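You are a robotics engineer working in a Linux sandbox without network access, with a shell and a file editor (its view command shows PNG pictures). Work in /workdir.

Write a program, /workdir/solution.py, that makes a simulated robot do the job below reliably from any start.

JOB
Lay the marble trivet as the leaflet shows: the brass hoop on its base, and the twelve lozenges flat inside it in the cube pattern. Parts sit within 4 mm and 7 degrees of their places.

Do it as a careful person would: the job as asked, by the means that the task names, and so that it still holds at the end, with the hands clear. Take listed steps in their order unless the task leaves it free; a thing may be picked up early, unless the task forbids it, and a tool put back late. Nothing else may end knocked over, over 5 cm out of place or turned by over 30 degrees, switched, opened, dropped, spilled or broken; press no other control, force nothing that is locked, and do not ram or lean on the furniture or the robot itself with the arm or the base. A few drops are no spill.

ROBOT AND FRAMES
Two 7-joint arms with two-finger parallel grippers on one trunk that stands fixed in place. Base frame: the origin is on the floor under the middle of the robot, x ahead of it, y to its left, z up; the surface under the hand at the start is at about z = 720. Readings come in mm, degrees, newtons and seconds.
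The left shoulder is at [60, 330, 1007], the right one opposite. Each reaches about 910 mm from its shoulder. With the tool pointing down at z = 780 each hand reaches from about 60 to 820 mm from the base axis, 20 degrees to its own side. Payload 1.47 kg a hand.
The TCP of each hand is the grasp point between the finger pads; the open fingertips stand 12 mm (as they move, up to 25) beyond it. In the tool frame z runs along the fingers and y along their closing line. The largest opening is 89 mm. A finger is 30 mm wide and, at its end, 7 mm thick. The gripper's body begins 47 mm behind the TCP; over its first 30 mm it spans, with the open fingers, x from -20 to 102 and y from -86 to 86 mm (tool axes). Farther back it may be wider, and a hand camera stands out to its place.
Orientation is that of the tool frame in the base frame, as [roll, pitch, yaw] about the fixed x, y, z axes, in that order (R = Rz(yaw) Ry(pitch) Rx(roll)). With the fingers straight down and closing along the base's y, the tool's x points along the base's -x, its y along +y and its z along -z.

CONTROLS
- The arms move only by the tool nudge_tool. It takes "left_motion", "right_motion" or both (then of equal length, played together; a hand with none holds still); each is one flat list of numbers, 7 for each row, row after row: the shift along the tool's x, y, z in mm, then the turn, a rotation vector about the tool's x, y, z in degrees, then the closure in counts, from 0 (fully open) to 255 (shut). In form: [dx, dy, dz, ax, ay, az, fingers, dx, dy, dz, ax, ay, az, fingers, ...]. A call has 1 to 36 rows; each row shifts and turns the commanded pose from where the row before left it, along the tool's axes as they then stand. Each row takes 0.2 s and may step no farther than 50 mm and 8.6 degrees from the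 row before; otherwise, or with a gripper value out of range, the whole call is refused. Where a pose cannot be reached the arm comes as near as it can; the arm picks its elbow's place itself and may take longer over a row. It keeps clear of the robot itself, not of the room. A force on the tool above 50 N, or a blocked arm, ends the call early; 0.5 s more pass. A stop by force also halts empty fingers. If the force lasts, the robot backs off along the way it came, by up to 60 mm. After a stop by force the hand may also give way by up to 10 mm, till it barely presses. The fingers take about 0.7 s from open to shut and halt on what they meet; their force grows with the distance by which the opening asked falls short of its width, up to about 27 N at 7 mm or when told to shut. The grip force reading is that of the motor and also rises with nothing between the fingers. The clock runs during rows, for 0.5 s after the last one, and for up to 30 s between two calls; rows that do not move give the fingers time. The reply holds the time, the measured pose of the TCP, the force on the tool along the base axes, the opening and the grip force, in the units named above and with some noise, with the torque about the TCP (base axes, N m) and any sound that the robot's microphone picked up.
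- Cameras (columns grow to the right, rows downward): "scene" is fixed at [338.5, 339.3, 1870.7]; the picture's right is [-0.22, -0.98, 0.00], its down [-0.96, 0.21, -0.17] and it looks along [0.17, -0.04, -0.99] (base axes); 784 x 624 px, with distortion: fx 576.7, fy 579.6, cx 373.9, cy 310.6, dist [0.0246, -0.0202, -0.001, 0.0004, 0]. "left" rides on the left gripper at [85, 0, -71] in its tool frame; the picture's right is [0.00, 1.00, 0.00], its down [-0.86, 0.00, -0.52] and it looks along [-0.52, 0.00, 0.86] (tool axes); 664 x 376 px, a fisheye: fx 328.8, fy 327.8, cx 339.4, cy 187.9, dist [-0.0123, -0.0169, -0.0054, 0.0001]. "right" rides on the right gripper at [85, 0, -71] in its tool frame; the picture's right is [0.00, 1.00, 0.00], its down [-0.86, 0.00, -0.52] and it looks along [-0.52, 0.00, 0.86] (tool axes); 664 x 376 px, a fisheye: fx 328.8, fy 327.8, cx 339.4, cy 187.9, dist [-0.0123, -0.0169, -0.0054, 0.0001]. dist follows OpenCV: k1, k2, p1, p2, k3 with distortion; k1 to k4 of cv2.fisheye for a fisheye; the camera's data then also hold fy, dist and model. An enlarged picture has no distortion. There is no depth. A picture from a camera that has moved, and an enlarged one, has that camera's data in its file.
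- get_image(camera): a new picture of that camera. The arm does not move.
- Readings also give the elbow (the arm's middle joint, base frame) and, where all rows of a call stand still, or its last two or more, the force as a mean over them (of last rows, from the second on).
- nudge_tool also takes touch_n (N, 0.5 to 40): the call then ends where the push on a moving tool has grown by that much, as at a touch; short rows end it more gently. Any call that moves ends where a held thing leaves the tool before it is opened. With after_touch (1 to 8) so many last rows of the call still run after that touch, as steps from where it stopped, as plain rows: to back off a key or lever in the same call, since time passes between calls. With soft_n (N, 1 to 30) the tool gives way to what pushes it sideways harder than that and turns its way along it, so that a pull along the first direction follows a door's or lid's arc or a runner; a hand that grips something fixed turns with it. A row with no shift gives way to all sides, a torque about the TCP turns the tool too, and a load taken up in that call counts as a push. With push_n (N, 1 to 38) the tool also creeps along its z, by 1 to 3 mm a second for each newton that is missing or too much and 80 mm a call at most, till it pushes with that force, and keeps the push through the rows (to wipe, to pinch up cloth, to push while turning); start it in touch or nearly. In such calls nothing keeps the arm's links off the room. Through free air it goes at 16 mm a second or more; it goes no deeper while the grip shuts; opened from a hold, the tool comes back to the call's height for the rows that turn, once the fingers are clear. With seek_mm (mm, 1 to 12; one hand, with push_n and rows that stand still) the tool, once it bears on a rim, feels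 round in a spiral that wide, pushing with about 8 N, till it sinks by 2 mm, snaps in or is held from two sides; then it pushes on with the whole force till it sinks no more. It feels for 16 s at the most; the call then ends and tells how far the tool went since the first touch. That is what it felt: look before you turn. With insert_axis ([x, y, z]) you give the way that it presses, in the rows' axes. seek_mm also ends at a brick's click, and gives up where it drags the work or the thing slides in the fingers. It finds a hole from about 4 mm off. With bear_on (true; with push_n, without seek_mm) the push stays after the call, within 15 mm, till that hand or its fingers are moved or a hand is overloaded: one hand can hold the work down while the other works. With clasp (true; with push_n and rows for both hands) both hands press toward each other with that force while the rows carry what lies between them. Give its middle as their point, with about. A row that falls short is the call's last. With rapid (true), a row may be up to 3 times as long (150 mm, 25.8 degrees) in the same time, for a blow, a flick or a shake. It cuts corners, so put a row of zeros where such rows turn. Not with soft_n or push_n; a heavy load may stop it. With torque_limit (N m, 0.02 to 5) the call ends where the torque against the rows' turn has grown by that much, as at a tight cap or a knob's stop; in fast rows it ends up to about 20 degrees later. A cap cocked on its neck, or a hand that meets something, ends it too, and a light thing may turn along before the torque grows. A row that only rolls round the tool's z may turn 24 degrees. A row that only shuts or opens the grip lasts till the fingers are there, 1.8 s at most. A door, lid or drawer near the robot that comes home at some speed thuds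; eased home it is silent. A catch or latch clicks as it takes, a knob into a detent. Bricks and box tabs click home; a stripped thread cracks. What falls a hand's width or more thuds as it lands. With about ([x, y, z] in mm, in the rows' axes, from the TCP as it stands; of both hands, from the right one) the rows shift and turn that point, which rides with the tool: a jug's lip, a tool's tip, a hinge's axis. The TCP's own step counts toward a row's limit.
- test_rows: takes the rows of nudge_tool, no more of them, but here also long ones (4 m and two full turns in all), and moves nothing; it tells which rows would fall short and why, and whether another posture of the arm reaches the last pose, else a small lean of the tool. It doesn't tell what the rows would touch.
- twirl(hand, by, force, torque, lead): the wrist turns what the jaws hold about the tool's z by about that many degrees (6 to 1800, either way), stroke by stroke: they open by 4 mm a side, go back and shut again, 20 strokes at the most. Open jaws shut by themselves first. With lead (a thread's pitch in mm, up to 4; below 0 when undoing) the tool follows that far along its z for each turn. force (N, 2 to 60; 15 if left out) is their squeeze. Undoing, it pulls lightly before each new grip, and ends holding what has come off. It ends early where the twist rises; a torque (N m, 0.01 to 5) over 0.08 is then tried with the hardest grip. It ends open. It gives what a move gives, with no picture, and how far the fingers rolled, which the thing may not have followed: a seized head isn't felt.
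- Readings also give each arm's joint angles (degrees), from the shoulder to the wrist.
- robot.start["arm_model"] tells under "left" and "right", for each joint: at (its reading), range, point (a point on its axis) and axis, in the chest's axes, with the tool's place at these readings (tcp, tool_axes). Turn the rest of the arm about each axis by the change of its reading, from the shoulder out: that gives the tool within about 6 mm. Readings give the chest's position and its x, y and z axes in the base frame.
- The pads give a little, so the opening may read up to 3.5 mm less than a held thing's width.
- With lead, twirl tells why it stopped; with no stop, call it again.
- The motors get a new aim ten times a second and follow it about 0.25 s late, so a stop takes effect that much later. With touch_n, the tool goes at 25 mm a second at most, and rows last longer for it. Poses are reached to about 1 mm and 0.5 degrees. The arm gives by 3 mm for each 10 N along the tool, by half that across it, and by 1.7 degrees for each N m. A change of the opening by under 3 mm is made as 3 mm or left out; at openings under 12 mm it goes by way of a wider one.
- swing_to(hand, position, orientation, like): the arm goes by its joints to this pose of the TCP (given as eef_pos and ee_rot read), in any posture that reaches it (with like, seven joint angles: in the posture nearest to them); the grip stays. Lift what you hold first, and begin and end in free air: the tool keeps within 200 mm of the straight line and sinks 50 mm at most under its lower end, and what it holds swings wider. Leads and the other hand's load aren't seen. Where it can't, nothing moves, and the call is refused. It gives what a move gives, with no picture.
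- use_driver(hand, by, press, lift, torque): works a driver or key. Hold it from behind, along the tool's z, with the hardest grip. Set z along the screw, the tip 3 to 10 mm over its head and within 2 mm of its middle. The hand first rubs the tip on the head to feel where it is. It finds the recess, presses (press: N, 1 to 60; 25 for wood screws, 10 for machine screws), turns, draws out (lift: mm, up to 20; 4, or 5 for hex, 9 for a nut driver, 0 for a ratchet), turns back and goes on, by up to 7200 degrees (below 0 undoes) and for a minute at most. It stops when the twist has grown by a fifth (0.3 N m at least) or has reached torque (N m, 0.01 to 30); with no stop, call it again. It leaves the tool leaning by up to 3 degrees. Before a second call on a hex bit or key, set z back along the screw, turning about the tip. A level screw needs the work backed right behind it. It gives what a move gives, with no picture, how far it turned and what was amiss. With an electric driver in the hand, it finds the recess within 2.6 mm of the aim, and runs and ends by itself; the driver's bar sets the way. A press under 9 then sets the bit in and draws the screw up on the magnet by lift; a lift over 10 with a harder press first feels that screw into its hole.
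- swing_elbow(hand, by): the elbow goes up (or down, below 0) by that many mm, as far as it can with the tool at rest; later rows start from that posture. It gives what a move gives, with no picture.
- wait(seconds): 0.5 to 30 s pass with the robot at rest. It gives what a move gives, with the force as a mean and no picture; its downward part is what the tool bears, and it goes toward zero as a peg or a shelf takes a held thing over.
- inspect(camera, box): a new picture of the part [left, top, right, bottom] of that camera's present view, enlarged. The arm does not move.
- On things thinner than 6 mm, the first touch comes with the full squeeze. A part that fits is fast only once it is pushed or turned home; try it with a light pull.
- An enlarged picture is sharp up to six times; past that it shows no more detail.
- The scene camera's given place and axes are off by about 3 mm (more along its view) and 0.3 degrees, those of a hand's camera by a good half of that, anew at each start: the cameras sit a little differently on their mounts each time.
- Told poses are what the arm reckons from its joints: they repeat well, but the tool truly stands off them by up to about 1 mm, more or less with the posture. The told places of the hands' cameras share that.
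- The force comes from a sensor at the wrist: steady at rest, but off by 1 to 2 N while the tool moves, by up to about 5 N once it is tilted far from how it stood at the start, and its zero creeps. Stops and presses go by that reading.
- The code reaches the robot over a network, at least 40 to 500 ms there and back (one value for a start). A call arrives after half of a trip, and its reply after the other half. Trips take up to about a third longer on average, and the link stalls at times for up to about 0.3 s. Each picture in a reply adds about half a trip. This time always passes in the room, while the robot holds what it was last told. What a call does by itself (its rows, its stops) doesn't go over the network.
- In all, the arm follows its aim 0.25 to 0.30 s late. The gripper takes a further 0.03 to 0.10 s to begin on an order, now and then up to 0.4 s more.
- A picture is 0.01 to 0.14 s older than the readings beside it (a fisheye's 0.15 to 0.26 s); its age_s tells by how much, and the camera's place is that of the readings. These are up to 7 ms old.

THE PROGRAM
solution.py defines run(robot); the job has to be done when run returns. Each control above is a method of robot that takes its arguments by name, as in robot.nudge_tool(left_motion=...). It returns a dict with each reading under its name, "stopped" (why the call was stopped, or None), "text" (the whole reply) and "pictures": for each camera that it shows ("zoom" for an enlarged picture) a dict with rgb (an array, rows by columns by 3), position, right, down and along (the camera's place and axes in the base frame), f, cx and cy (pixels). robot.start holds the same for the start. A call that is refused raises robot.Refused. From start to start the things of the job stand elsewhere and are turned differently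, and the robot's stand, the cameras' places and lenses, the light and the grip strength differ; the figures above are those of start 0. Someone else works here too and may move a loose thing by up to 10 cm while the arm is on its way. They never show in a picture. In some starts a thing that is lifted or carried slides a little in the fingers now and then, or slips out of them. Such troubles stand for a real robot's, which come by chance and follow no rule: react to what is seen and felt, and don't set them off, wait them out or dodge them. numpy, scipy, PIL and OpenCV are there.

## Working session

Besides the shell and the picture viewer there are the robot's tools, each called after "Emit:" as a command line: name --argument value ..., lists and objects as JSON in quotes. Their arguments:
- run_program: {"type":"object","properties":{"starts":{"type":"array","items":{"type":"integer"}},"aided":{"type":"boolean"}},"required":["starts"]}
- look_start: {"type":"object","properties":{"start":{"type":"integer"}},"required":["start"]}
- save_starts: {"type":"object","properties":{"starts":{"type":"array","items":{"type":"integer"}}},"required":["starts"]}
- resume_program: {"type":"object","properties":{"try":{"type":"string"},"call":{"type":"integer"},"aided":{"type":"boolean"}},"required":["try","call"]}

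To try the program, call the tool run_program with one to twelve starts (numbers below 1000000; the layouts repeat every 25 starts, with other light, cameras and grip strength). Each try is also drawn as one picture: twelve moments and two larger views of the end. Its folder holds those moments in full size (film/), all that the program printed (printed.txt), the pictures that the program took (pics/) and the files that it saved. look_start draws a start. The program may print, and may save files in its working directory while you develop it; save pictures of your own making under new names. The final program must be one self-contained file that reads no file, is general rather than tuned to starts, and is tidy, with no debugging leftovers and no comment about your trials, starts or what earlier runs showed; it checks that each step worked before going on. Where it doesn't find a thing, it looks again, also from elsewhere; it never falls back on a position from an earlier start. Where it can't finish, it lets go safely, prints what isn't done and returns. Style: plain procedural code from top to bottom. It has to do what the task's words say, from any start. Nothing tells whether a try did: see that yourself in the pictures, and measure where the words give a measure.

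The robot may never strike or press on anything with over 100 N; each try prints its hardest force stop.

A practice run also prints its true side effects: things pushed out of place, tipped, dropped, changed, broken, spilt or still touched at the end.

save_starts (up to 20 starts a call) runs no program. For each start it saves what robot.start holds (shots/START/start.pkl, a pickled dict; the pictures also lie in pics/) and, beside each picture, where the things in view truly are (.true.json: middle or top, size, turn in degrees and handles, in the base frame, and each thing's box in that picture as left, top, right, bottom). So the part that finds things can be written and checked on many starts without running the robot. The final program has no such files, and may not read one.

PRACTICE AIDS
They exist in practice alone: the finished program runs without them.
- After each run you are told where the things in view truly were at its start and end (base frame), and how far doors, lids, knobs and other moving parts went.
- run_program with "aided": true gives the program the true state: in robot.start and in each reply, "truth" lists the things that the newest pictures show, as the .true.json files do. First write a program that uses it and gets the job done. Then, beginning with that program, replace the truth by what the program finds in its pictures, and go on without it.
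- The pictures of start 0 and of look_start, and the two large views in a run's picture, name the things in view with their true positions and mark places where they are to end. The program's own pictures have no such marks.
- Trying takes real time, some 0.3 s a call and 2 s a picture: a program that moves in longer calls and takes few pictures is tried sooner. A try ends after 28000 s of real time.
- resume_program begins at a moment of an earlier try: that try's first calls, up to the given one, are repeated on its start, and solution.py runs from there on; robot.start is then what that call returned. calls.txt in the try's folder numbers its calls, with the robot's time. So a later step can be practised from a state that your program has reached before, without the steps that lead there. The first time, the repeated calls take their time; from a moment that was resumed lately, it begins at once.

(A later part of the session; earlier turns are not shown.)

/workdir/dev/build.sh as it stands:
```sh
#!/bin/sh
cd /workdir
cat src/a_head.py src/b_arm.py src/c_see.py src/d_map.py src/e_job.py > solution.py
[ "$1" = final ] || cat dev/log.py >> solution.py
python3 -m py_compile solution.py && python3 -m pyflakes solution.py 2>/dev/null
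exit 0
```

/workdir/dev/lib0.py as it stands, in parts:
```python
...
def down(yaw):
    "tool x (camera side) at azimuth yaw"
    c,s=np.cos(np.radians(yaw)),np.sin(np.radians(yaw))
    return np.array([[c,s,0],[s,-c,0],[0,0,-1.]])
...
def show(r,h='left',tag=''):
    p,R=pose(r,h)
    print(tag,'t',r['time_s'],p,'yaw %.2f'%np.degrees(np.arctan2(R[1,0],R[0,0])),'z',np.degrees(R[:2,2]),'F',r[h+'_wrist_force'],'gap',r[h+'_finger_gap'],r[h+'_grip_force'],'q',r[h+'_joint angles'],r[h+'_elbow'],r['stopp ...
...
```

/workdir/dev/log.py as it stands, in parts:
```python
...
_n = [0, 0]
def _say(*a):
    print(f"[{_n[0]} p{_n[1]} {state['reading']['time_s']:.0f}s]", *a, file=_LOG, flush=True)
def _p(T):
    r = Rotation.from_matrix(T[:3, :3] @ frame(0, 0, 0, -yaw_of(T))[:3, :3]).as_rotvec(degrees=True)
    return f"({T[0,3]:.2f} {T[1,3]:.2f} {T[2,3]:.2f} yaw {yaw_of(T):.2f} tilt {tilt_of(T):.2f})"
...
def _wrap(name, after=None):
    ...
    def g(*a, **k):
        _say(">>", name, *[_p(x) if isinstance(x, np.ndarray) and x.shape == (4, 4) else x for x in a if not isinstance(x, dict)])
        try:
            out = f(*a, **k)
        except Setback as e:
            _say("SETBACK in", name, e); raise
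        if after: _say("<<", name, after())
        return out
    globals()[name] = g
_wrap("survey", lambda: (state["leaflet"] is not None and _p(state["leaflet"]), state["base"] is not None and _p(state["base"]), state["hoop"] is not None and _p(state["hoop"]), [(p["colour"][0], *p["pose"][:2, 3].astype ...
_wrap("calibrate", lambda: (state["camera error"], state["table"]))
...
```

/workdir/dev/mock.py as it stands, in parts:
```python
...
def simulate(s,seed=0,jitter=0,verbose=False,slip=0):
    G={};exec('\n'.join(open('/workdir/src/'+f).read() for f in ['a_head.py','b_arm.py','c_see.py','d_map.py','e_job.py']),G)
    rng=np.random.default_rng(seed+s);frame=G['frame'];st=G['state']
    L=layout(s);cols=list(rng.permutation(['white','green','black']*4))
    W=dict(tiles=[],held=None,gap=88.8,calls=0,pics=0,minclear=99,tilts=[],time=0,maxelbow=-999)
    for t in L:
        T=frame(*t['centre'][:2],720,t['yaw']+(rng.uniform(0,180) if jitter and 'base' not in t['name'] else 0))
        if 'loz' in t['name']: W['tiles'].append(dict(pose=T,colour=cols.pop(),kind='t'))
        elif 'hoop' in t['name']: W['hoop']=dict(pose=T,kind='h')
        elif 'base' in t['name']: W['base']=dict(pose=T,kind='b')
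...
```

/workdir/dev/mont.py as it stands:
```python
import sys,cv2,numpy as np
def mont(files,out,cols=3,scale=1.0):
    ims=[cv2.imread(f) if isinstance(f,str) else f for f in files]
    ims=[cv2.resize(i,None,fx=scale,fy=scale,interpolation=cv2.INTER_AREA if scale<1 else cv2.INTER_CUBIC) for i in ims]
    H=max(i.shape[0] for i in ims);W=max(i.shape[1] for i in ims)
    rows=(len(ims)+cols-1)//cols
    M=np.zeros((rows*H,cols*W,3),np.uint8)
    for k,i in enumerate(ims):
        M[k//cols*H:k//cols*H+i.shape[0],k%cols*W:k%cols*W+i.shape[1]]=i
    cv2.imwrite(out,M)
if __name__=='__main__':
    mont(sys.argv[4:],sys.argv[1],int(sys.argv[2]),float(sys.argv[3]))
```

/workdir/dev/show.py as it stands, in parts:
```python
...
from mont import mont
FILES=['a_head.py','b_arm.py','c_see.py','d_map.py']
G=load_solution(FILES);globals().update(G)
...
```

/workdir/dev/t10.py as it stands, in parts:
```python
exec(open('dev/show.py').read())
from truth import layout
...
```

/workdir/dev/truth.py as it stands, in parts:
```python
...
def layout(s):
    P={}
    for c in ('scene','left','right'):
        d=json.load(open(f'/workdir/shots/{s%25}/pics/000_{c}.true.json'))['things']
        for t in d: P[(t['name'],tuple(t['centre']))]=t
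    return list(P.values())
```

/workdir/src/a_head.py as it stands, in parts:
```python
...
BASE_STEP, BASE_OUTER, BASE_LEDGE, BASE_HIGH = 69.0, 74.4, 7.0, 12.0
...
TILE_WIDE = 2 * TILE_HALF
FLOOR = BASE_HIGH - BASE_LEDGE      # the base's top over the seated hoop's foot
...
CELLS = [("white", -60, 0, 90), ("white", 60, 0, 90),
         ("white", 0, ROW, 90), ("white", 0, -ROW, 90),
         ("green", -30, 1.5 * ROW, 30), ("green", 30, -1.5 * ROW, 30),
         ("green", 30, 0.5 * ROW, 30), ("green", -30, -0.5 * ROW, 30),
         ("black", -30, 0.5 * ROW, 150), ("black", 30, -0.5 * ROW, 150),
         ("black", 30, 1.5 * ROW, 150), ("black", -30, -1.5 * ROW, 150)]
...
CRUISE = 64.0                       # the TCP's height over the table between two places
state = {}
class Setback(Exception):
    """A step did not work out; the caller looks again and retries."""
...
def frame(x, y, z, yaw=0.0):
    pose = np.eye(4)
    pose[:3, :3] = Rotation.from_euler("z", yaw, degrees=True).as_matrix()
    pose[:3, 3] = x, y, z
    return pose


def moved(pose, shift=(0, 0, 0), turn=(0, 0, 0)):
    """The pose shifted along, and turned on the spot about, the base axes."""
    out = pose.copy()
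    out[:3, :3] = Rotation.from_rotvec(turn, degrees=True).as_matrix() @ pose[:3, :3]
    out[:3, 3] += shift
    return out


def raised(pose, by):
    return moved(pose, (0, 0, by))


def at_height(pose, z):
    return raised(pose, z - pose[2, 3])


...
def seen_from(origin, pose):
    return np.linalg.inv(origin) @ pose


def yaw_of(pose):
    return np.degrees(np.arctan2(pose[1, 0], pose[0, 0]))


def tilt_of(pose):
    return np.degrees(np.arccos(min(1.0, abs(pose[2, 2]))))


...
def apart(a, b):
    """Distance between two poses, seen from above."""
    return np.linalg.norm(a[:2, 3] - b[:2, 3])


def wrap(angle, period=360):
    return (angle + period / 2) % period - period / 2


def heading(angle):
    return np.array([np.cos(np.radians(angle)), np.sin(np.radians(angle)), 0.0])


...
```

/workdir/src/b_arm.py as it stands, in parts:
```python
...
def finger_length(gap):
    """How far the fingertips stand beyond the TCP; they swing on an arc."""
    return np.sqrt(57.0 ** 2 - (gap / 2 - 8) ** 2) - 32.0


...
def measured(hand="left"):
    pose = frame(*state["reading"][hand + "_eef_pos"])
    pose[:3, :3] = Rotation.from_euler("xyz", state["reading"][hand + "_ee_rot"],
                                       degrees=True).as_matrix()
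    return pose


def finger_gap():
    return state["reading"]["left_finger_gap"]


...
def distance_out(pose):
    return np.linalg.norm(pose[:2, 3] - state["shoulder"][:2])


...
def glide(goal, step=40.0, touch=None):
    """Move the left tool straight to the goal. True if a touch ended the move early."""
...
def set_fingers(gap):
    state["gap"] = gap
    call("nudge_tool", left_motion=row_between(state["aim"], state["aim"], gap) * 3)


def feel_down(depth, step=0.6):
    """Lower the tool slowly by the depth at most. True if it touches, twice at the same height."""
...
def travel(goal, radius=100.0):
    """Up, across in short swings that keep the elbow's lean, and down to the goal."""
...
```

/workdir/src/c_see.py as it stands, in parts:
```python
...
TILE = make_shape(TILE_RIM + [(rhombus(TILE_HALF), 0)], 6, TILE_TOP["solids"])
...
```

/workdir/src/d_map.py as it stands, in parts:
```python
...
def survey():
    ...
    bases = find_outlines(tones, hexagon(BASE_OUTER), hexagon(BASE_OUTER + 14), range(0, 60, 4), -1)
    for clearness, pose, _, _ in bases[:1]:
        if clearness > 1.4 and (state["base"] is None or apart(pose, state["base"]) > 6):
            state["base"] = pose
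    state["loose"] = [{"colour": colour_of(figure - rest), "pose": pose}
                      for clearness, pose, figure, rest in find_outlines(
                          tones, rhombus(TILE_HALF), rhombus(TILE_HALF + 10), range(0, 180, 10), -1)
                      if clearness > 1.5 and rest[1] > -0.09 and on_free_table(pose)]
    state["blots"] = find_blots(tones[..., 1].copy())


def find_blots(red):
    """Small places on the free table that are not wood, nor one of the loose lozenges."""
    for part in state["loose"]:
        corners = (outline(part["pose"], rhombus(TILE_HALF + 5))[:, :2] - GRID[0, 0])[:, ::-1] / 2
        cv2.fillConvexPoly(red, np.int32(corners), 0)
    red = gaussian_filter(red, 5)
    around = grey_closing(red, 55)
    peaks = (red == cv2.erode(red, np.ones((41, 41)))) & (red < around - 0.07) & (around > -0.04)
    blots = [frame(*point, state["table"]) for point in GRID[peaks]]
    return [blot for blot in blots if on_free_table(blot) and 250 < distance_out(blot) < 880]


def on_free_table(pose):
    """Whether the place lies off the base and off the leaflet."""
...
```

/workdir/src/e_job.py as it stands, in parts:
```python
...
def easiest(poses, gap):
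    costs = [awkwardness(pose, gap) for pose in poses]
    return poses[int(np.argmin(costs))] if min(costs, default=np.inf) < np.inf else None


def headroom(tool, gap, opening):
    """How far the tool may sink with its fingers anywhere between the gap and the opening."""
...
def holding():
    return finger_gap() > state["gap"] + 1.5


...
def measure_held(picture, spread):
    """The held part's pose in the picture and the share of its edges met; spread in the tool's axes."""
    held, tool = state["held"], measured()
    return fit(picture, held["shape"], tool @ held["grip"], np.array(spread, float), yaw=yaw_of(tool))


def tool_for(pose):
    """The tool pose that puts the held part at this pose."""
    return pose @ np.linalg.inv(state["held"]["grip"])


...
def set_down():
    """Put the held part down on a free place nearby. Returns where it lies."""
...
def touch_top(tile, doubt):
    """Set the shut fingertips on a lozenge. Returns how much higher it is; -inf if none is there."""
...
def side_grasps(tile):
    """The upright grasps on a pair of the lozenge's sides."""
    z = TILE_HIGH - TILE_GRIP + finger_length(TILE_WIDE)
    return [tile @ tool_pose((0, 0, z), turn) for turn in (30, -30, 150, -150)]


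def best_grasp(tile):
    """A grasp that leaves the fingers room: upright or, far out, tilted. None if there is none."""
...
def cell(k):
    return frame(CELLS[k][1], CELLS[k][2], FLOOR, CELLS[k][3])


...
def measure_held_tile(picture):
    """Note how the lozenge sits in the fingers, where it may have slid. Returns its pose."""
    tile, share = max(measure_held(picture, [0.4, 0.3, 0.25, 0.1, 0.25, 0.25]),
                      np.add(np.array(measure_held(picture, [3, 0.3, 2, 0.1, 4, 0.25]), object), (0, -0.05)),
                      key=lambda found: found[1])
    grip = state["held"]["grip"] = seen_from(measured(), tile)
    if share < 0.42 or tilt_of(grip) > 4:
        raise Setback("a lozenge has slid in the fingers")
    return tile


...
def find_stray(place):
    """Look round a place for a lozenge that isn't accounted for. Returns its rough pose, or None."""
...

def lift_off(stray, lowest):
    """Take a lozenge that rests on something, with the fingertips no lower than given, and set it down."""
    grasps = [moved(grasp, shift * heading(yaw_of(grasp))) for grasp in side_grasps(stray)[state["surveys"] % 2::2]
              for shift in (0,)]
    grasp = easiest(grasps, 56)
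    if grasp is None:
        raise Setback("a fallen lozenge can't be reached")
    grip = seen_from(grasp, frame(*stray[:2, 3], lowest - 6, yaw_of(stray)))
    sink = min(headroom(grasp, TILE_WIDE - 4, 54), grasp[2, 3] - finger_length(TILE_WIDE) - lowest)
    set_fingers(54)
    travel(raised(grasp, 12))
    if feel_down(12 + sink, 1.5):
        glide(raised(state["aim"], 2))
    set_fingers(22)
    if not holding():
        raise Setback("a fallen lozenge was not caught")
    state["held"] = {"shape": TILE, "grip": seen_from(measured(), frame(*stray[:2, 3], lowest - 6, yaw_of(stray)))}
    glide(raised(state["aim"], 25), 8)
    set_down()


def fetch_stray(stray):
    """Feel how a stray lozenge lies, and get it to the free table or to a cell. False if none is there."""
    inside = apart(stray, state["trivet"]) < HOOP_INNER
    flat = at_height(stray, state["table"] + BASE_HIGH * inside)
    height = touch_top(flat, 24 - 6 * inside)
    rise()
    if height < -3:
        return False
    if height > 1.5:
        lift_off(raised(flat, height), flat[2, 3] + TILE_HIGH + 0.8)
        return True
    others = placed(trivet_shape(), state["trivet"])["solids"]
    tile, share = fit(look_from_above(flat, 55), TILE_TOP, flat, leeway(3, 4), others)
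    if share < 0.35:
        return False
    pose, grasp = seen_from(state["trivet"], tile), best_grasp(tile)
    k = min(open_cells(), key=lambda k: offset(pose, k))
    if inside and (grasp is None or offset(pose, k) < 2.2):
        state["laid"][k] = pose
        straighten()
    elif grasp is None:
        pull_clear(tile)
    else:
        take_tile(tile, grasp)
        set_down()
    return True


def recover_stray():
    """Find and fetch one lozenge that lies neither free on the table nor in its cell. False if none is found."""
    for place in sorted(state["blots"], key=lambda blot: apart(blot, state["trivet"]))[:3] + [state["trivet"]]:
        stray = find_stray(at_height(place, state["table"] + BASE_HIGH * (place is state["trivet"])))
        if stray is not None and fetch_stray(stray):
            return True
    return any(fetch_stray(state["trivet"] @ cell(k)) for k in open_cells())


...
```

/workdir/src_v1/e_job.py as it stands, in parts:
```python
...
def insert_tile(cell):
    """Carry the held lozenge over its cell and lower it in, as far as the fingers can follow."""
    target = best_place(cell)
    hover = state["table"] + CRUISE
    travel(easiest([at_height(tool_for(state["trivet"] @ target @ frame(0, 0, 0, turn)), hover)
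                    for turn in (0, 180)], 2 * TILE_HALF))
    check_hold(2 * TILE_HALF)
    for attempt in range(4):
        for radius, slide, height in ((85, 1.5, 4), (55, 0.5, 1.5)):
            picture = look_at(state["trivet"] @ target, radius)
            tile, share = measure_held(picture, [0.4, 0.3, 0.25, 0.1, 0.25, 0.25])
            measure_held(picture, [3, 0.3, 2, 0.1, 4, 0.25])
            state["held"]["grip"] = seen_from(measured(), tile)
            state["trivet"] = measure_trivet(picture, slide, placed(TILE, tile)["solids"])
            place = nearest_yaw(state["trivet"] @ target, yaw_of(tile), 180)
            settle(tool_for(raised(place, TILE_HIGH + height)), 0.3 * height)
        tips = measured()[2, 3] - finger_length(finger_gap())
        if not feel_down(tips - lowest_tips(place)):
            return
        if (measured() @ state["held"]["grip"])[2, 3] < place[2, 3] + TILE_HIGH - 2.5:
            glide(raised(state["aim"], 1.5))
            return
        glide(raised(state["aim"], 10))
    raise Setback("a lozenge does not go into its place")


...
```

```bash
cd /workdir; python3 - <<'EOF'
p='src/d_map.py';s=open(p).read()
s=s.replace('''find_blots(tones[..., 1].copy())''','''[] if state["trivet"] is None else find_blots(tones[..., 1].copy())''')
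s=s.replace("on_free_table(blot) and 250 < distance_out(blot) < 880]","on_free_table(blot) and blot[0, 3] > 230 and distance_out(blot) < 880]")
open(p,'w').write(s)
p='src/e_job.py';s=open(p).read()
s=s.replace("for turn in (30, -30, 150, -150)]","for turn in (30, -30, -150, 150)]")
a=s.index("    tile, share = max(measure_held(picture, [0.4");b=s.index('''    grip = state["held"]["grip"] = seen_from''')
s=s[:a]+'''    tile, share = measure_held(picture, [0.4, 0.3, 0.25, 0.1, 0.25, 0.25])
    slid, slid_share = measure_held(picture, [3, 0.3, 2, 0.1, 4, 0.25])
    if slid_share > share + 0.05:
        tile, share = slid, slid_share
'''+s[b:]
a=s.index("def lift_off");b=s.index("def fetch_stray")
s=s[:a]+'''def lift_off(stray, lowest):
    """Take a lozenge that rests on something, by one pair of sides or next time the other, and set it down."""
    grasp = easiest(side_grasps(stray)[state["surveys"] % 2::2], 54)
    if grasp is None:
        raise Setback("a fallen lozenge can't be reached")
    set_fingers(54)
    travel(raised(grasp, 14))
    if feel_down(min(headroom(state["aim"], 30, 54), state["aim"][2, 3] - finger_length(30) - lowest), 1.5):
        glide(raised(state["aim"], 2))
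    set_fingers(22)
    if not holding():
        raise Setback("a fallen lozenge was not caught")
    state["held"] = {"shape": TILE, "grip": seen_from(measured(), at_height(stray, lowest - 6))}
    glide(raised(state["aim"], 25), 8)
    set_down()


'''+s[b:]
s=s.replace("height = touch_top(flat, 24 - 6 * inside)","height = touch_top(flat, 32 - BASE_HIGH * inside)")
s=s.replace('''def recover_stray():
    """Find and fetch one lozenge that lies neither free on the table nor in its cell. False if none is found."""
    for place in sorted(state["blots"], key=lambda blot: apart(blot, state["trivet"]))[:3] + [state["trivet"]]:
        stray = find_stray(at_height(place, state["table"] + BASE_HIGH * (place is state["trivet"])))
''','''def recover_stray():
    """Fetch one lozenge that lies neither free on the table nor in its cell. False if none is found."""
    blots = sorted(state["blots"], key=lambda blot: apart(blot, state["trivet"]))
    for place in blots[:3] + [raised(state["trivet"], FLOOR)]:
        stray = find_stray(place)
''')
open(p,'w').write(s)
p='dev/log.py';s=open(p).read()
a=s.index('_wrap("survey"');
s=s[:a]+'''_L = lambda: {k: np.array([*(p[:2, 3] - CELLS[k][1:3]), wrap(yaw_of(p) - CELLS[k][3], 180)]) for k, p in state["laid"].items()}
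_wrap("survey", lambda o: (state["leaflet"] is not None and _p(state["leaflet"]), state["base"] is not None and _p(state["base"]), state["hoop"] is not None and _p(state["hoop"]), " ".join(f"{p['colour'][0]}{p['pose'][0,3]:.0f},{p['pose'][1,3]:.0f}" for p in state["loose"]), [b[:2, 3] for b in state["blots"]]))
_wrap("calibrate", lambda o: (state["camera error"], state["table"]))
_wrap("take", lambda o: finger_gap())
_wrap("touch_top", lambda o: round(float(o), 2))
_wrap("measure_laid", lambda o: str(_L()).replace("array", ""))
_wrap("find_stray", lambda o: o is not None and _p(o))
for _f in ("lay_hoop", "lay_tile", "set_down", "insert_tile", "let_go", "drag", "lift_off", "widen", "shift_laid", "fetch_stray", "pull_clear", "take_stock"): _wrap(_f)
_unknown = unknown_outline
_strays = []
def unknown_outline(picture, middle, known):
    out = _unknown(picture, middle, known)
    _say("unknown", _p(out[0]), round(out[1], 2))
    _strays.append(dict(n=_n[0], pic=_n[1], cam=picture["pose"], fingers=picture["fingers"], middle=middle, known=known, out=out, truth=state["reading"].get("truth")))
    return out
_run = run
def run(robot):
    try:
        _run(robot)
    finally:
        _pk.dump(_fits, open("fits.pkl", "wb")); _pk.dump(_strays, open("strays.pkl", "wb"))
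        _say("laid", str(_L()).replace("array", ""))
'''
s=s.replace("after())","after(out))").replace("for x in a if not isinstance(x, dict)]","for x in a if not isinstance(x, dict)]")
open(p,'w').write(s)
open('dev/inject.py','w').write('''
# ---- development: drop parts on purpose to practise the recovery
_rng = np.random.default_rng(int(abs(hash(str(state.get("x", 0)))) % 1) + SEED)
_insert = insert_tile
_done = set()
def insert_tile(k):
    global _rng
    if not _done: _rng = np.random.default_rng(SEED + int(state["robot"].start["left_eef_pos"][0] * 10))
    _done.add(-1)
    if k in PLAN and k not in _done:
        _done.add(k)
        kind = PLAN[k] if isinstance(PLAN[k], str) else _rng.choice(PLAN[k])
        near = [p["pose"] for p in state["loose"] if distance_out(p["pose"]) < 650]
        if kind == "tile" and not near: kind = "trivet"
        place = state["trivet"] @ cell(k)
        way = heading(_rng.uniform(0, 360))
        if kind == "cell": place = moved(place, way * _rng.uniform(1.5, 7), (0, 0, _rng.normal() * 4))
        if kind == "trivet": place = moved(frame(*state["trivet"][:3, 3], yaw_of(place)), way * 95 * _rng.uniform() ** .5, (0, 0, _rng.normal() * 25))
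        if kind == "tile": place = moved(frame(*near[_rng.integers(len(near))][:3, 3], _rng.uniform(0, 180)), way * _rng.uniform(8, 40))
        over = easiest([at_height(tool_for(place @ frame(0, 0, 0, t)), state["table"] + CRUISE) for t in (0, 180)], TILE_WIDE)
        if over is not None:
            travel(over)
            _say("INJECT", kind, _p(place))
            set_fingers(44); state["held"] = None
            raise Setback("injected " + kind)
    return _insert(k)
''')
open('dev/build.sh','w').write('''#!/bin/sh
cd /workdir
cat src/a_head.py src/b_arm.py src/c_see.py src/d_map.py src/e_job.py > solution.py
[ "$1" = final ] || cat dev/log.py >> solution.py
[ -n "$2" ] && { echo "$2" >> solution.py; cat dev/inject.py >> solution.py; }
python3 -m py_compile solution.py && python3 -m pyflakes solution.py 2>/dev/null
exit 0
''')
EOF
cat > dev/reach.py <<'EOF'
exec(open('dev/show.py').read().replace("'d_map.py']","'d_map.py','e_job.py']"))
from truth import layout
for s in eval(sys.argv[1]):
    L=layout(s);b=[t for t in L if 'base' in t['name']][0]['centre']
    state.update(base=frame(*b[:2],720,-90),leaflet=frame(800 if s==24 else b[0]+190,b[1]-25,720,0),trivet=None,blots=[],laid={},loose=[])
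    T=[frame(*t['centre'][:2],720,t['yaw']) for t in L if 'loz' in t['name']];out=[]
    for t in T:
        state['loose']=[dict(pose=o) for o in T if o is not t]
        g=best_grasp(t)
        if g is None or tilt_of(g)>1: out.append((*t[:2,3].astype(int).tolist(),None if g is None else round(tilt_of(g))))
    print(s,len(T),out,flush=True)
EOF
time python3 dev/reach.py "range(25)"
```

```text
0 12 [(654, -98, 10), (825, -52, 45), (747, 503, 10), (723, 13, 10)]
1 12 [(696, -68, 10), (810, 680, 35)]
2 12 [(752, -23, 20), (703, 66, 10), (745, 639, 20)]
3 12 [(654, -105, 10), (780, 30, 20), (849, 656, 45)]
4 12 [(640, -106, 10), (787, -25, 30), (715, 56, 10), (819, 670, 35)]
5 12 [(838, 611, None), (774, 39, 15)]
6 12 [(754, 129, 10), (724, -114, 25), (860, 584, None)]
7 12 [(727, 68, 10), (622, -92, 10), (778, 593, 15)]
8 12 [(762, 484, 10), (793, 347, 10), (757, 614, 10), (772, -4, 25)]
9 12 [(702, -90, 20), (804, 590, 20), (709, 67, 10), (719, 737, 20)]
10 12 [(787, -28, 35), (704, 19, 10)]
11 12 [(736, 632, 10)]
12 12 [(795, 19, 25), (860, 618, None), (727, 96, 10)]
13 12 [(724, 68, 10), (704, -105, 25), (779, 441, 10), (754, 618, 15), (836, -4, None)]
14 12 [(744, 125, 10), (798, 451, 15), (800, 739, 40), (747, 609, 10), (771, 220, 10)]
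15 12 [(763, -56, 25), (677, 2, 10), (729, 131, 10), (767, 663, 40)]
16 12 [(770, -47, 30)]
17 12 [(682, -36, 10), (739, 165, 10)]
18 12 [(707, -28, 10), (776, 591, 15)]
19 12 [(771, -72, 30), (748, 614, 10)]
20 12 [(696, -32, 10), (793, 623, 25)]
21 12 [(663, -39, 10), (800, 12, 25), (685, 640, 10)]
22 12 [(800, -42, None), (651, -104, 10), (746, 662, 20), (730, 68, 10)]
23 12 [(692, -30, 10), (785, 642, 20)]
24 12 [(760, 101, 10), (793, 736, None)]
real	1m57.299s
user	1m57.267s
sys	0m0.076s
```

```bash
cd /workdir; dev/build.sh dev 'SEED = 1; PLAN = {1: "trivet", 2: "tile", 4: "cell", 6: "trivet", 8: "cell", 10: "trivet"}'
```

```text
(no output)
```

Emit:
run_program --starts '[6,22]' --aided true

```text
start 6: the program ran to its end; ended at 1684 s after 1263 calls; force stops 0; side effects: none; picture: runs/018_start6/film.png
truly, at the start (base frame, mm): brass hoop middle [593.0, 676.0, 726.0], turned -132.0 degrees; marble lozenge middle [605.0, 83.0, 725.0], turned -88.0 degrees; marble lozenge middle [610.0, -32.0, 725.0], turned -159.0 degrees; marble lozenge middle [754.0, 129.0, 725.0], turned 87.0 degrees; marble lozenge middle [491.0, 181.0, 725.0], turned -72.0 degrees; marble lozenge middle [428.0, 291.0, 725.0], turned -48.0 degrees; marble lozenge middle [411.0, 380.0, 725.0], turned 174.0 degrees; marble lozenge middle [724.0, -114.0, 725.0], turned 154.0 degrees; marble lozenge middle [523.0, 479.0, 725.0], turned 33.0 degrees; marble lozenge middle [680.0, 95.0, 725.0], turned -25.0 degrees; marble lozenge middle [860.0, 584.0, 725.0], turned 108.0 degrees; marble lozenge middle [735.0, 271.0, 725.0], turned 122.0 degrees; marble lozenge middle [377.0, 55.0, 725.0], turned 86.0 degrees; trivet base middle [605.0, 330.0, 726.0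], turned -90.0 degrees
truly, at the end (base frame, mm): brass hoop middle [504.0, 419.0, 733.0], turned -142.0 degrees; marble lozenge middle [526.0, 390.0, 737.0], turned 132.0 degrees; marble lozenge middle [540.0, 421.0, 737.0], turned -168.0 degrees; marble lozenge middle [754.0, 129.0, 725.0], turned 87.0 degrees; marble lozenge middle [552.0, 454.0, 737.0], turned 128.0 degrees; marble lozenge middle [498.0, 478.0, 737.0], turned 6.0 degrees; marble lozenge middle [401.0, 381.0, 725.0], turned 176.0 degrees; marble lozenge middle [472.0, 413.0, 737.0], turned -173.0 degrees; marble lozenge middle [550.0, 504.0, 725.0], turned 17.0 degrees; marble lozenge middle [460.0, 382.0, 737.0], turned -53.0 degrees; marble lozenge middle [512.0, 358.0, 737.0], turned -172.0 degrees; marble lozenge middle [519.0, 447.0, 747.0], turned 76.0 degrees; marble lozenge middle [490.0, 444.0, 737.0], turned 125.0 degrees; trivet base middle [505.0, 419.0, 726.0], turned -82.0 degrees
Setback: injected trivet
Setback: stopped in row 1 (left hand): the held thing left the tool; the commanded pose is now the measured one
Setback: injected tile
Setback: stopped (left hand): the held thing left the tool; the commanded pose is now the measured one
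Setback: injected cell
Setback: injected trivet
Setback: injected cell
Setback: a lozenge does not lie where it was seen
Setback: a lozenge does not lie where it was seen
Setback: a lozenge does not lie where it was seen
Setback: a lozenge does not lie where it was seen
Setback: a lozenge does not lie where it was seen
Setback: a lozenge does not lie where it was seen
Setback: a lozenge does not lie where it was seen
Setback: a lozenge does not lie where it was seen
Setback: a lozenge does not lie where it was seen
Not done:  3 lozenges are not laid.

start 22: the program ran to its end; ended at 1658 s after 1227 calls; force stops 0; side effects: none; picture: runs/018_start22/film.png
truly, at the start (base frame, mm): brass hoop middle [560.0, 572.0, 726.0], turned -34.0 degrees; marble lozenge middle [400.0, 176.0, 725.0], turned -125.0 degrees; marble lozenge middle [633.0, 47.0, 725.0], turned -17.0 degrees; marble lozenge middle [800.0, -42.0, 725.0], turned 72.0 degrees; marble lozenge middle [488.0, 124.0, 725.0], turned 1.0 degrees; marble lozenge middle [651.0, -104.0, 725.0], turned -82.0 degrees; marble lozenge middle [730.0, 308.0, 725.0], turned 179.0 degrees; marble lozenge middle [381.0, 28.0, 725.0], turned -141.0 degrees; marble lozenge middle [730.0, 237.0, 725.0], turned -86.0 degrees; marble lozenge middle [397.0, 316.0, 725.0], turned 10.0 degrees; marble lozenge middle [746.0, 662.0, 725.0], turned -76.0 degrees; marble lozenge middle [730.0, 68.0, 725.0], turned 56.0 degrees; marble lozenge middle [557.0, -81.0, 725.0], turned -74.0 degrees; trivet base middle [605.0, 330.0, 726.0], turned -90.0 degrees
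truly, at the end (base frame, mm): brass hoop middle [606.0, 330.0, 733.0], turned -30.0 degrees; marble lozenge middle [400.0, 176.0, 725.0], turned -125.0 degrees; marble lozenge middle [605.0, 390.0, 737.0], turned 0.0 degrees; marble lozenge middle [800.0, -42.0, 725.0], turned 72.0 degrees; marble lozenge middle [441.0, 54.0, 725.0], turned 1.0 degrees; marble lozenge middle [572.0, 331.0, 737.0], turned 1.0 degrees; marble lozenge middle [730.0, 308.0, 725.0], turned 179.0 degrees; marble lozenge middle [605.0, 270.0, 737.0], turned 178.0 degrees; marble lozenge middle [730.0, 237.0, 725.0], turned -86.0 degrees; marble lozenge middle [656.0, 361.0, 737.0], turned -60.0 degrees; marble lozenge middle [640.0, 329.0, 737.0], turned 179.0 degrees; marble lozenge middle [730.0, 68.0, 725.0], turned 56.0 degrees; marble lozenge middle [557.0, -81.0, 725.0], turned -74.0 degrees; leaflet middle [885.0, 304.0, 853.0], turned -89.0 degrees; trivet base middle [605.0, 330.0, 726.0], turned -90.0 degrees
Setback: injected trivet
Setback: stopped in row 4 (left hand): the held thing left the tool; the commanded pose is now the measured one
Setback: injected tile
Setback: a lozenge is out of reach
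Setback: a lozenge is out of reach
Setback: injected cell
Setback: a lozenge is out of reach
Setback: a fallen lozenge was not caught
Setback: a fallen lozenge was not caught
Setback: a lozenge is out of reach
Setback: a lozenge does not lie where it was seen
Setback: a laid lozenge is not in its place
Setback: a lozenge is out of reach
Setback: a lozenge does not lie where it was seen
Setback: a lozenge does not lie where it was seen
Setback: a lozenge does not lie where it was seen
Setback: a lozenge does not lie where it was seen
Setback: a lozenge does not lie where it was seen
Setback: a lozenge is out of reach
Not done:  7 lozenges are not laid.
```

```bash
cd /workdir; cat > dev/story.sh <<'EOF'
#!/bin/sh
grep "INJECT\|SETBACK in \(take_stock\|lay_tile\|lay_hoop\)\|<< touch_top\|>> touch_top\|unknown\|>> drag\|lift_off\|widen\|<< survey\|fetch_stray\|>> insert_tile\|>> set_down\|SOUND\|left the tool" runs/$1/log.txt | sed 's/ tilt 0\.[0-9]*//g; s/\([0-9]\.[0-9]\)[0-9]/\1/g; s/array//g; s/<< survey ([^)]*)., /survey /; s/(left hand)//; s/; the commanded.*//' | cut -c1-${2:-200}
EOF
chmod +x dev/story.sh; dev/story.sh 018_start6 | head -120
```

```text
[23 p4 31s] survey '(606.0 332.0 720.0 yaw 28.0)', '(594.0 676.0 720.0 yaw 48.0)', 'w610,-32 g494,182 g606,84 g380,56 w724,-114 b414,382 g678,96 w430,292 b752,130 b526,480 b734,270 w858,584', [])
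[89 p13 118s] >> insert_tile 0
[100 p15 130s] >> touch_top (604.3 390.1 732.0 yaw -0.1) 7
[105 p15 138s] << touch_top -0.5
[109 p16 142s] >> drag (858.0 584.0 720.0 yaw 110.0) (815.5 569.9 720.0 yaw 110.0)
[109 p16 142s] >> touch_top (858.0 584.0 720.0 yaw 110.0) 6
[118 p16 158s] << touch_top -0.5
[121 p16 164s] >> drag (815.5 569.9 720.0 yaw 110.0) (773.0 555.8 720.0 yaw 110.0)
[121 p16 164s] >> touch_top (815.5 569.9 720.0 yaw 110.0) 6
[130 p16 179s] << touch_top -0.4
[143 p17 200s] >> set_down
[162 p18 227s] INJECT trivet (536.7 332.7 727.0 yaw 25.7)
[163 p18 229s] SETBACK in lay_tile injected trivet
[185 p22 256s] survey '(603.9 331.2 720.0 yaw 30.1)', '(606.0 330.0 720.0 yaw 32.0)', 'g490,182 g602,84 w608,-32 g676,96 b522,480 g376,56 w720,-114 b730,270 b410,382 b750,128', [])
[194 p24 269s] unknown (540.8 331.5 738.0 yaw 24.0) 0.6
[194 p24 269s] >> fetch_stray (540.8 331.5 738.0 yaw 24.0)
[194 p24 269s] >> touch_top (540.8 331.5 732.0 yaw 24.0) 20.0
[199 p24 279s] << touch_top 7.5
[200 p24 280s] >> lift_off (540.8 331.5 739.6 yaw 24.0) 742.856047524697
[205 p24 289s] >> set_down
[230 p28 321s] survey '(603.9 331.2 720.0 yaw 30.1)', '(604.0 330.0 720.0 yaw 28.0)', 'w608,-32 g604,86 g678,96 w454,300 g492,182 w722,-114 g378,56 b524,480 b752,130 b732,274 b412,382', [])
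[244 p30 342s] >> insert_tile 1
[257 p32 353s] STOP nudge_tool stopped in row 1 : the held thing left the tool
[257 p32 353s] SETBACK in insert_tile stopped in row 1 : the held thing left the tool
[257 p32 353s] SETBACK in lay_tile stopped in row 1 : the held thing left the tool
[279 p36 378s] survey '(603.9 331.2 720.0 yaw 30.1)', '(606.0 328.0 720.0 yaw 28.0)', 'w608,-32 g490,184 g604,84 g676,96 g378,56 w722,-114 b410,382 b522,480 b750,128 b732,270', [])
[288 p38 392s] unknown (605.7 275.1 738.0 yaw 176.0) 0.2
[288 p38 392s] >> fetch_stray (605.7 275.1 738.0 yaw 176.0)
[288 p38 392s] >> touch_top (605.7 275.1 732.0 yaw 176.0) 20.0
[292 p38 401s] << touch_top -0.6
[298 p39 409s] fit fetch_stray TOP (605.7 271.0 732.0 yaw 179.1) d [-0.0 -4.0  0.  ] [-0.   -0.    3.1] share 0.6
[316 p43 428s] survey '(603.9 331.2 720.0 yaw 30.1)', '(606.0 330.0 720.0 yaw 28.0)', 'g490,182 g602,84 g676,94 w608,-32 g376,56 b522,480 w720,-114 b730,270 b410,382 b750,128', [])
[338 p45 458s] INJECT tile (498.8 488.7 720.0 yaw 89.9)
[339 p45 460s] SETBACK in lay_tile injected tile
[363 p49 486s] survey '(603.9 331.2 720.0 yaw 30.1)', '(604.0 330.0 720.0 yaw 28.0)', 'g604,86 g678,96 g492,182 w722,-114 g378,56 b752,130 b732,274 b412,382 b522,480', [([492., 500.])])
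[373 p51 501s] unknown (497.0 495.0 726.0 yaw 92.0) 0.7
[373 p51 501s] >> fetch_stray (497.0 495.0 726.0 yaw 92.0)
[373 p51 501s] >> touch_top (497.0 495.0 720.0 yaw 92.0) 32.0
[377 p51 511s] << touch_top 8.5
[378 p51 512s] >> lift_off (497.0 495.0 728.6 yaw 92.0) 730.856047524697
[384 p51 522s] >> set_down
[413 p55 558s] survey '(603.9 331.2 720.0 yaw 30.1)', '(606.0 328.0 720.0 yaw 28.0)', 'g490,182 g676,96 g604,84 w528,584 g378,56 b410,382 w722,-114 b522,480 b750,130 b732,270', [])
[428 p57 580s] >> insert_tile 2
[444 p59 599s] >> touch_top (639.5 330.1 732.0 yaw -0.1) 7
[449 p59 606s] << touch_top -0.3
[470 p61 630s] >> set_down
[491 p62 659s] >> insert_tile 3
[493 p62 663s] STOP swing_to stopped : the held thing left the tool
[493 p62 663s] SETBACK in insert_tile stopped : the held thing left the tool
[493 p62 663s] SETBACK in lay_tile stopped : the held thing left the tool
[514 p66 687s] survey '(603.9 331.2 720.0 yaw 30.1)', '(606.0 330.0 720.0 yaw 28.0)', 'g490,182 g602,82 g676,94 g376,56 b522,480 w578,198 b730,270 b410,382 b750,128', [])
[530 p69 709s] >> insert_tile 3
[545 p71 728s] >> touch_top (569.8 330.2 732.0 yaw -0.2) 7
[550 p71 735s] << touch_top -0.6
[565 p73 753s] INJECT cell (655.4 354.0 732.0 yaw -56.8)
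[566 p73 754s] SETBACK in lay_tile injected cell
[589 p77 782s] survey '(603.9 331.2 720.0 yaw 30.1)', '(604.0 330.0 720.0 yaw 28.0)', 'g604,86 g678,96 g378,56 b524,480 b752,130 b732,274 b412,382', [])
[598 p79 795s] unknown (605.9 285.4 738.0 yaw 0.0) 0.2
[598 p79 795s] >> fetch_stray (605.9 285.4 738.0 yaw 0.0)
[598 p79 795s] >> touch_top (605.9 285.4 732.0 yaw 0.0) 20.0
[602 p79 806s] << touch_top -0.4
[608 p80 813s] fit fetch_stray TOP (607.7 281.0 732.0 yaw -0.7) d [ 1.8 -4.3 -0.  ] [ 0.  -0.  -0.7] share 0.2
[608 p80 813s] >> fetch_stray (657.1 360.0 732.0 yaw -60.4)
[608 p80 813s] >> touch_top (657.1 360.0 732.0 yaw -60.4) 20.0
[612 p80 821s] << touch_top 7.9
[613 p80 822s] >> lift_off (657.1 360.0 740.0 yaw -60.4) 742.856047524697
[618 p80 831s] >> set_down
[645 p84 866s] survey '(603.9 331.2 720.0 yaw 30.1)', '(606.0 328.0 720.0 yaw 28.0)', 'g604,84 g676,96 g692,452 g378,56 b410,382 b750,130 b524,480 b732,270', [])
[659 p86 887s] >> insert_tile 4
[669 p88 900s] >> touch_top (656.4 360.1 732.0 yaw -60.1) 7
[675 p88 910s] << touch_top -0.5
[690 p90 928s] >> insert_tile 5
[702 p92 942s] >> touch_top (552.1 301.0 732.0 yaw -61.0) 7
[707 p92 949s] << touch_top -0.5
[727 p94 973s] INJECT trivet (578.6 374.5 727.0 yaw -78.6)
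[728 p94 975s] SETBACK in lay_tile injected trivet
[750 p98 999s] survey '(603.9 331.2 720.0 yaw 30.1)', '(606.0 330.0 720.0 yaw 32.0)', 'g376,56 b522,480 b730,270 b410,382 b750,128', [])
[759 p100 1013s] unknown (578.8 372.4 738.0 yaw 108.0) 0.4
[759 p100 1013s] >> fetch_stray (578.8 372.4 738.0 yaw 108.0)
[759 p100 1013s] >> touch_top (578.8 372.4 732.0 yaw 108.0) 20.0
[763 p100 1021s] << touch_top 10.1
[764 p100 1022s] >> lift_off (578.8 372.4 742.2 yaw 108.0) 742.856047524697
[770 p100 1032s] >> set_down
[797 p104 1066s] survey '(603.9 331.2 720.0 yaw 30.1)', '(604.0 330.0 720.0 yaw 28.0)', 'g620,480 g378,56 b524,480 b752,130 b732,274 b412,382', [])
[811 p106 1086s] >> insert_tile 6
[824 p108 1101s] >> touch_top (621.8 300.2 732.0 yaw -60.0) 7
[829 p108 1108s] << touch_top -0.7
[843 p110 1125s] >> insert_tile 7
[869 p112 1152s] >> touch_top (587.7 360.8 732.0 yaw -60.3) 7
[875 p112 1162s] << touch_top -0.5
[891 p114 1182s] INJECT cell (620.5 358.6 732.0 yaw 65.5)
[892 p114 1183s] SETBACK in lay_tile injected cell
[914 p118 1209s] survey '(603.9 331.2 720.0 yaw 30.1)', '(606.0 328.0 720.0 yaw 28.0)', 'b410,382 b750,130 b522,480', [])
[923 p120 1223s] unknown (560.9 368.1 738.0 yaw 60.0) 0.2
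[923 p120 1223s] >> fetch_stray (560.9 368.1 738.0 yaw 60.0)
[923 p120 1223s] >> touch_top (560.9 368.1 732.0 yaw 60.0) 20.0
[927 p120 1233s] << touch_top -0.7
[933 p121 1239s] fit fetch_stray TOP (554.7 365.6 732.0 yaw 59.9) d [-6.2 -2.4  0.  ] [-0.  -0.  -0.1] share 0.4
[933 p121 1239s] >> drag (554.7 365.6 732.0 yaw 59.9) (553.1 360.4 732.0 yaw 59.7)
[933 p121 1239s] >> touch_top (554.7 365.6 732.0 yaw 59.9) 6
[937 p121 1247s] << touch_top -inf
[937 p121 1247s] SETBACK in fetch_stray a lozenge does not lie where it was seen
[937 p121 1247s] SETBACK in take_stock a lozenge does not lie where it was seen
[959 p125 1272s] survey '(603.9 331.2 720.0 yaw 30.1)', '(604.0 332.0 720.0 yaw 28.0)', 'b522,480 b410,382 b750,128', [])
[967 p127 1281s] >> drag (554.6 370.9 732.0 yaw 60.0) (550.4 363.9 732.0 yaw 59.5)
[967 p127 1281s] >> touch_top (554.6 370.9 732.0 yaw 60.0) 6
[971 p127 1289s] << touch_top -inf
[971 p127 1289s] SETBACK in take_stock a lozenge does not lie where it was seen
[994 p131 1315s] survey '(603.9 331.2 720.0 yaw 30.1)', '(588.0 344.0 720.0 yaw 28.0)', 'b524,480 b752,130 b412,382', [])
[1002 p133 1325s] >> drag (541.4 385.9 732.0 yaw 60.6) (533.9 376.0 732.0 yaw 61.4)
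[1002 p133 1325s] >> touch_top (541.4 385.9 732.0 yaw 60.6) 6
[1007 p133 1332s] << touch_top 4.1
[1007 p133 1332s] SETBACK in take_stock a lozenge does not lie where it was seen
[1029 p137 1357s] survey '(603.9 331.2 720.0 yaw 30.1)', '(546.0 384.0 720.0 yaw 36.0)', 'b412,382 b750,130 b520,484', [([530., 404.])])
[1037 p139 1368s] >> drag (495.1 416.2 732.0 yaw 65.9) (491.0 408.5 732.0 yaw 66.1)
[1037 p139 1368s] >> touch_top (495.1 416.2 732.0 yaw 65.9) 6
[1041 p139 1375s] << touch_top -inf
[1041 p139 1375s] SETBACK in take_stock a lozenge does not lie where it was seen
[1063 p143 1400s] survey '(603.9 331.2 720.0 yaw 30.1)', '(548.0 382.0 720.0 yaw 36.0)', 'b410,382 b750,128 b520,484', [([534., 408.]), ([594., 414.])])
[1071 p145 1410s] >> drag (494.7 417.1 732.0 yaw 66.5) (490.7 409.6 732.0 yaw 65.8)
```

```bash
cd /workdir; awk -F'[][ ]' '$2>=967 && $2<=1012' runs/018_start6/log.txt | grep -v "fit measure_laid" | cut -c1-170; sed -n 968,980p runs/018_start6/calls.txt | cut -c1-200
```

```text
[967 p127 1281s] fit measure_trivet TRIV (602.24 333.60 727.09 yaw -90.41 tilt 0.01) d [0.23 0.1  0.01] [-0.01  0.01  0.01] share 0.46
[967 p127 1281s] >> measure_laid [0, 1, 2, 3, 4, 5, 6, 7, 11] 1.5
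[967 p127 1281s] << measure_laid {0: ([0.16, 0.59, 0.73]), 1: ([-0.3 ,  1.  , -0.31]), 2: ([1.48, 1.17, 1.58]), 3: ([ 0.58,  0.99, -0.73]), 4: ([0.7 , 0.63, 0.34]), 5: ([
[967 p127 1281s] >> shift_laid 11 (-30.00 -51.96 5.00 yaw 150.00 tilt 0.00)
[967 p127 1281s] >> drag (554.66 370.94 732.08 yaw 60.03 tilt 0.00) (550.49 363.97 732.08 yaw 59.59 tilt 0.00)
[967 p127 1281s] >> touch_top (554.66 370.94 732.08 yaw 60.03 tilt 0.00) 6
[971 p127 1289s]    feel_down aim [554.66 370.94 760.51] off [ 0.44 -0.64 -0.51] [ 0.17 -0.1  -0.13] F [-0.2, 0.0, 0.7]
[971 p127 1289s] << touch_top -inf
[971 p127 1289s] SETBACK in drag a lozenge does not lie where it was seen
[971 p127 1289s] SETBACK in shift_laid a lozenge does not lie where it was seen
[971 p127 1289s] SETBACK in take_stock a lozenge does not lie where it was seen
[971 p127 1289s] >> take_stock
[972 p127 1290s] >> let_go
[975 p127 1295s] >> survey
[994 p131 1315s] << survey ('(798.00 282.00 720.08 yaw 0.00 tilt 0.00)', '(603.94 331.28 720.07 yaw 30.15 tilt 0.01)', '(588.00 344.00 720.08 yaw 28.00 tilt 0.00)', 'b524
[999 p132 1323s] fit measure_trivet TRIV (586.53 347.60 727.08 yaw -88.59 tilt 0.01) d [-1.47  3.6   0.01] [-0.01 -0.01  3.41] share 0.40
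[1002 p133 1325s] fit measure_trivet TRIV (586.62 347.38 727.08 yaw -88.55 tilt 0.01) d [ 0.1  -0.22  0.01] [-0.01 -0.01  0.05] share 0.41
[1002 p133 1325s] >> measure_laid [0, 1, 2, 3, 4, 5, 6, 7, 11] 1.5
[1002 p133 1325s] << measure_laid {0: ([ 0.21,  0.17, -1.39]), 1: ([1.01, 0.09, 0.45]), 2: ([2.34, 1.47, 4.5 ]), 3: ([ 0.35,  1.07, -0.58]), 4: ([0.58, 0.73, 0.37]), 5: (
[1002 p133 1325s] >> shift_laid 11 (-30.00 -51.96 5.00 yaw 150.00 tilt 0.00)
[1002 p133 1325s] >> drag (541.40 385.92 732.08 yaw 60.68 tilt 0.00) (533.92 376.05 732.08 yaw 61.45 tilt 0.00)
[1002 p133 1325s] >> touch_top (541.40 385.92 732.08 yaw 60.68 tilt 0.00) 6
[1006 p133 1331s] STOP nudge_tool stopped in row 4 (left hand): the force on the tool changed by as much as was asked; the commanded pose now li [0.6, -0.7, -0.1]
[1006 p133 1331s]    feel_down aim [541.4  385.92 771.  ] off [ 0.4  -1.02  0.  ] [ 0.14  0.04 -0.08] F [0.6, -0.7, -0.1]
[1007 p133 1332s] STOP nudge_tool stopped in row 3 (left hand): the force on the tool changed by as much as was asked; the commanded pose now li [0.6, -1.1, 0.7]
[1007 p133 1332s]    feel_down aim [541.4  385.92 770.7 ] off [ 0.2  -0.92  0.  ] [ 0.14  0.04 -0.08] F [0.6, -1.1, 0.7]
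[1007 p133 1332s] << touch_top 4.19
[1007 p133 1332s] SETBACK in drag a lozenge does not lie where it was seen
[1007 p133 1332s] SETBACK in shift_laid a lozenge does not lie where it was seen
[1007 p133 1332s] SETBACK in take_stock a lozenge does not lie where it was seen
[1007 p133 1332s] >> take_stock
[1008 p133 1334s] >> let_go
[1011 p133 1338s] >> survey
968 1283.6 s nudge_tool
969 1285.2 s swing_to
970 1286.0 s nudge_tool
971 1288.8 s nudge_tool
972 1290.2 s wait
973 1291.6 s nudge_tool
974 1292.8 s nudge_tool
975 1294.6 s nudge_tool
976 1297.2 s nudge_tool
977 1298.4 s swing_to
978 1299.6 s swing_to
979 1300.9 s swing_to
980 1302.2 s swing_to
```

```bash
cd /workdir; cat > dev/pics.py <<'EOF'
import sys,glob,cv2
sys.path.insert(0,'/workdir/dev')
from mont import mont
run=sys.argv[1]
C=sorted(glob.glob(f'/workdir/runs/{run}/pics/*_zoom.png')+glob.glob(f'/workdir/runs/{run}/pics/*_left.png'),key=lambda c:int(c.split('/')[-1].split('_')[0]))
ims=[cv2.convertScaleAbs(cv2.imread(C[int(k)]),alpha=1.3) for k in sys.argv[4:]]
mont(ims,'/workdir/dev/a.png',int(sys.argv[2]),float(sys.argv[3]))
EOF
python3 dev/pics.py 018_start6 3 .62 79 120 121 127 133 139
```

```text
(no output)
```

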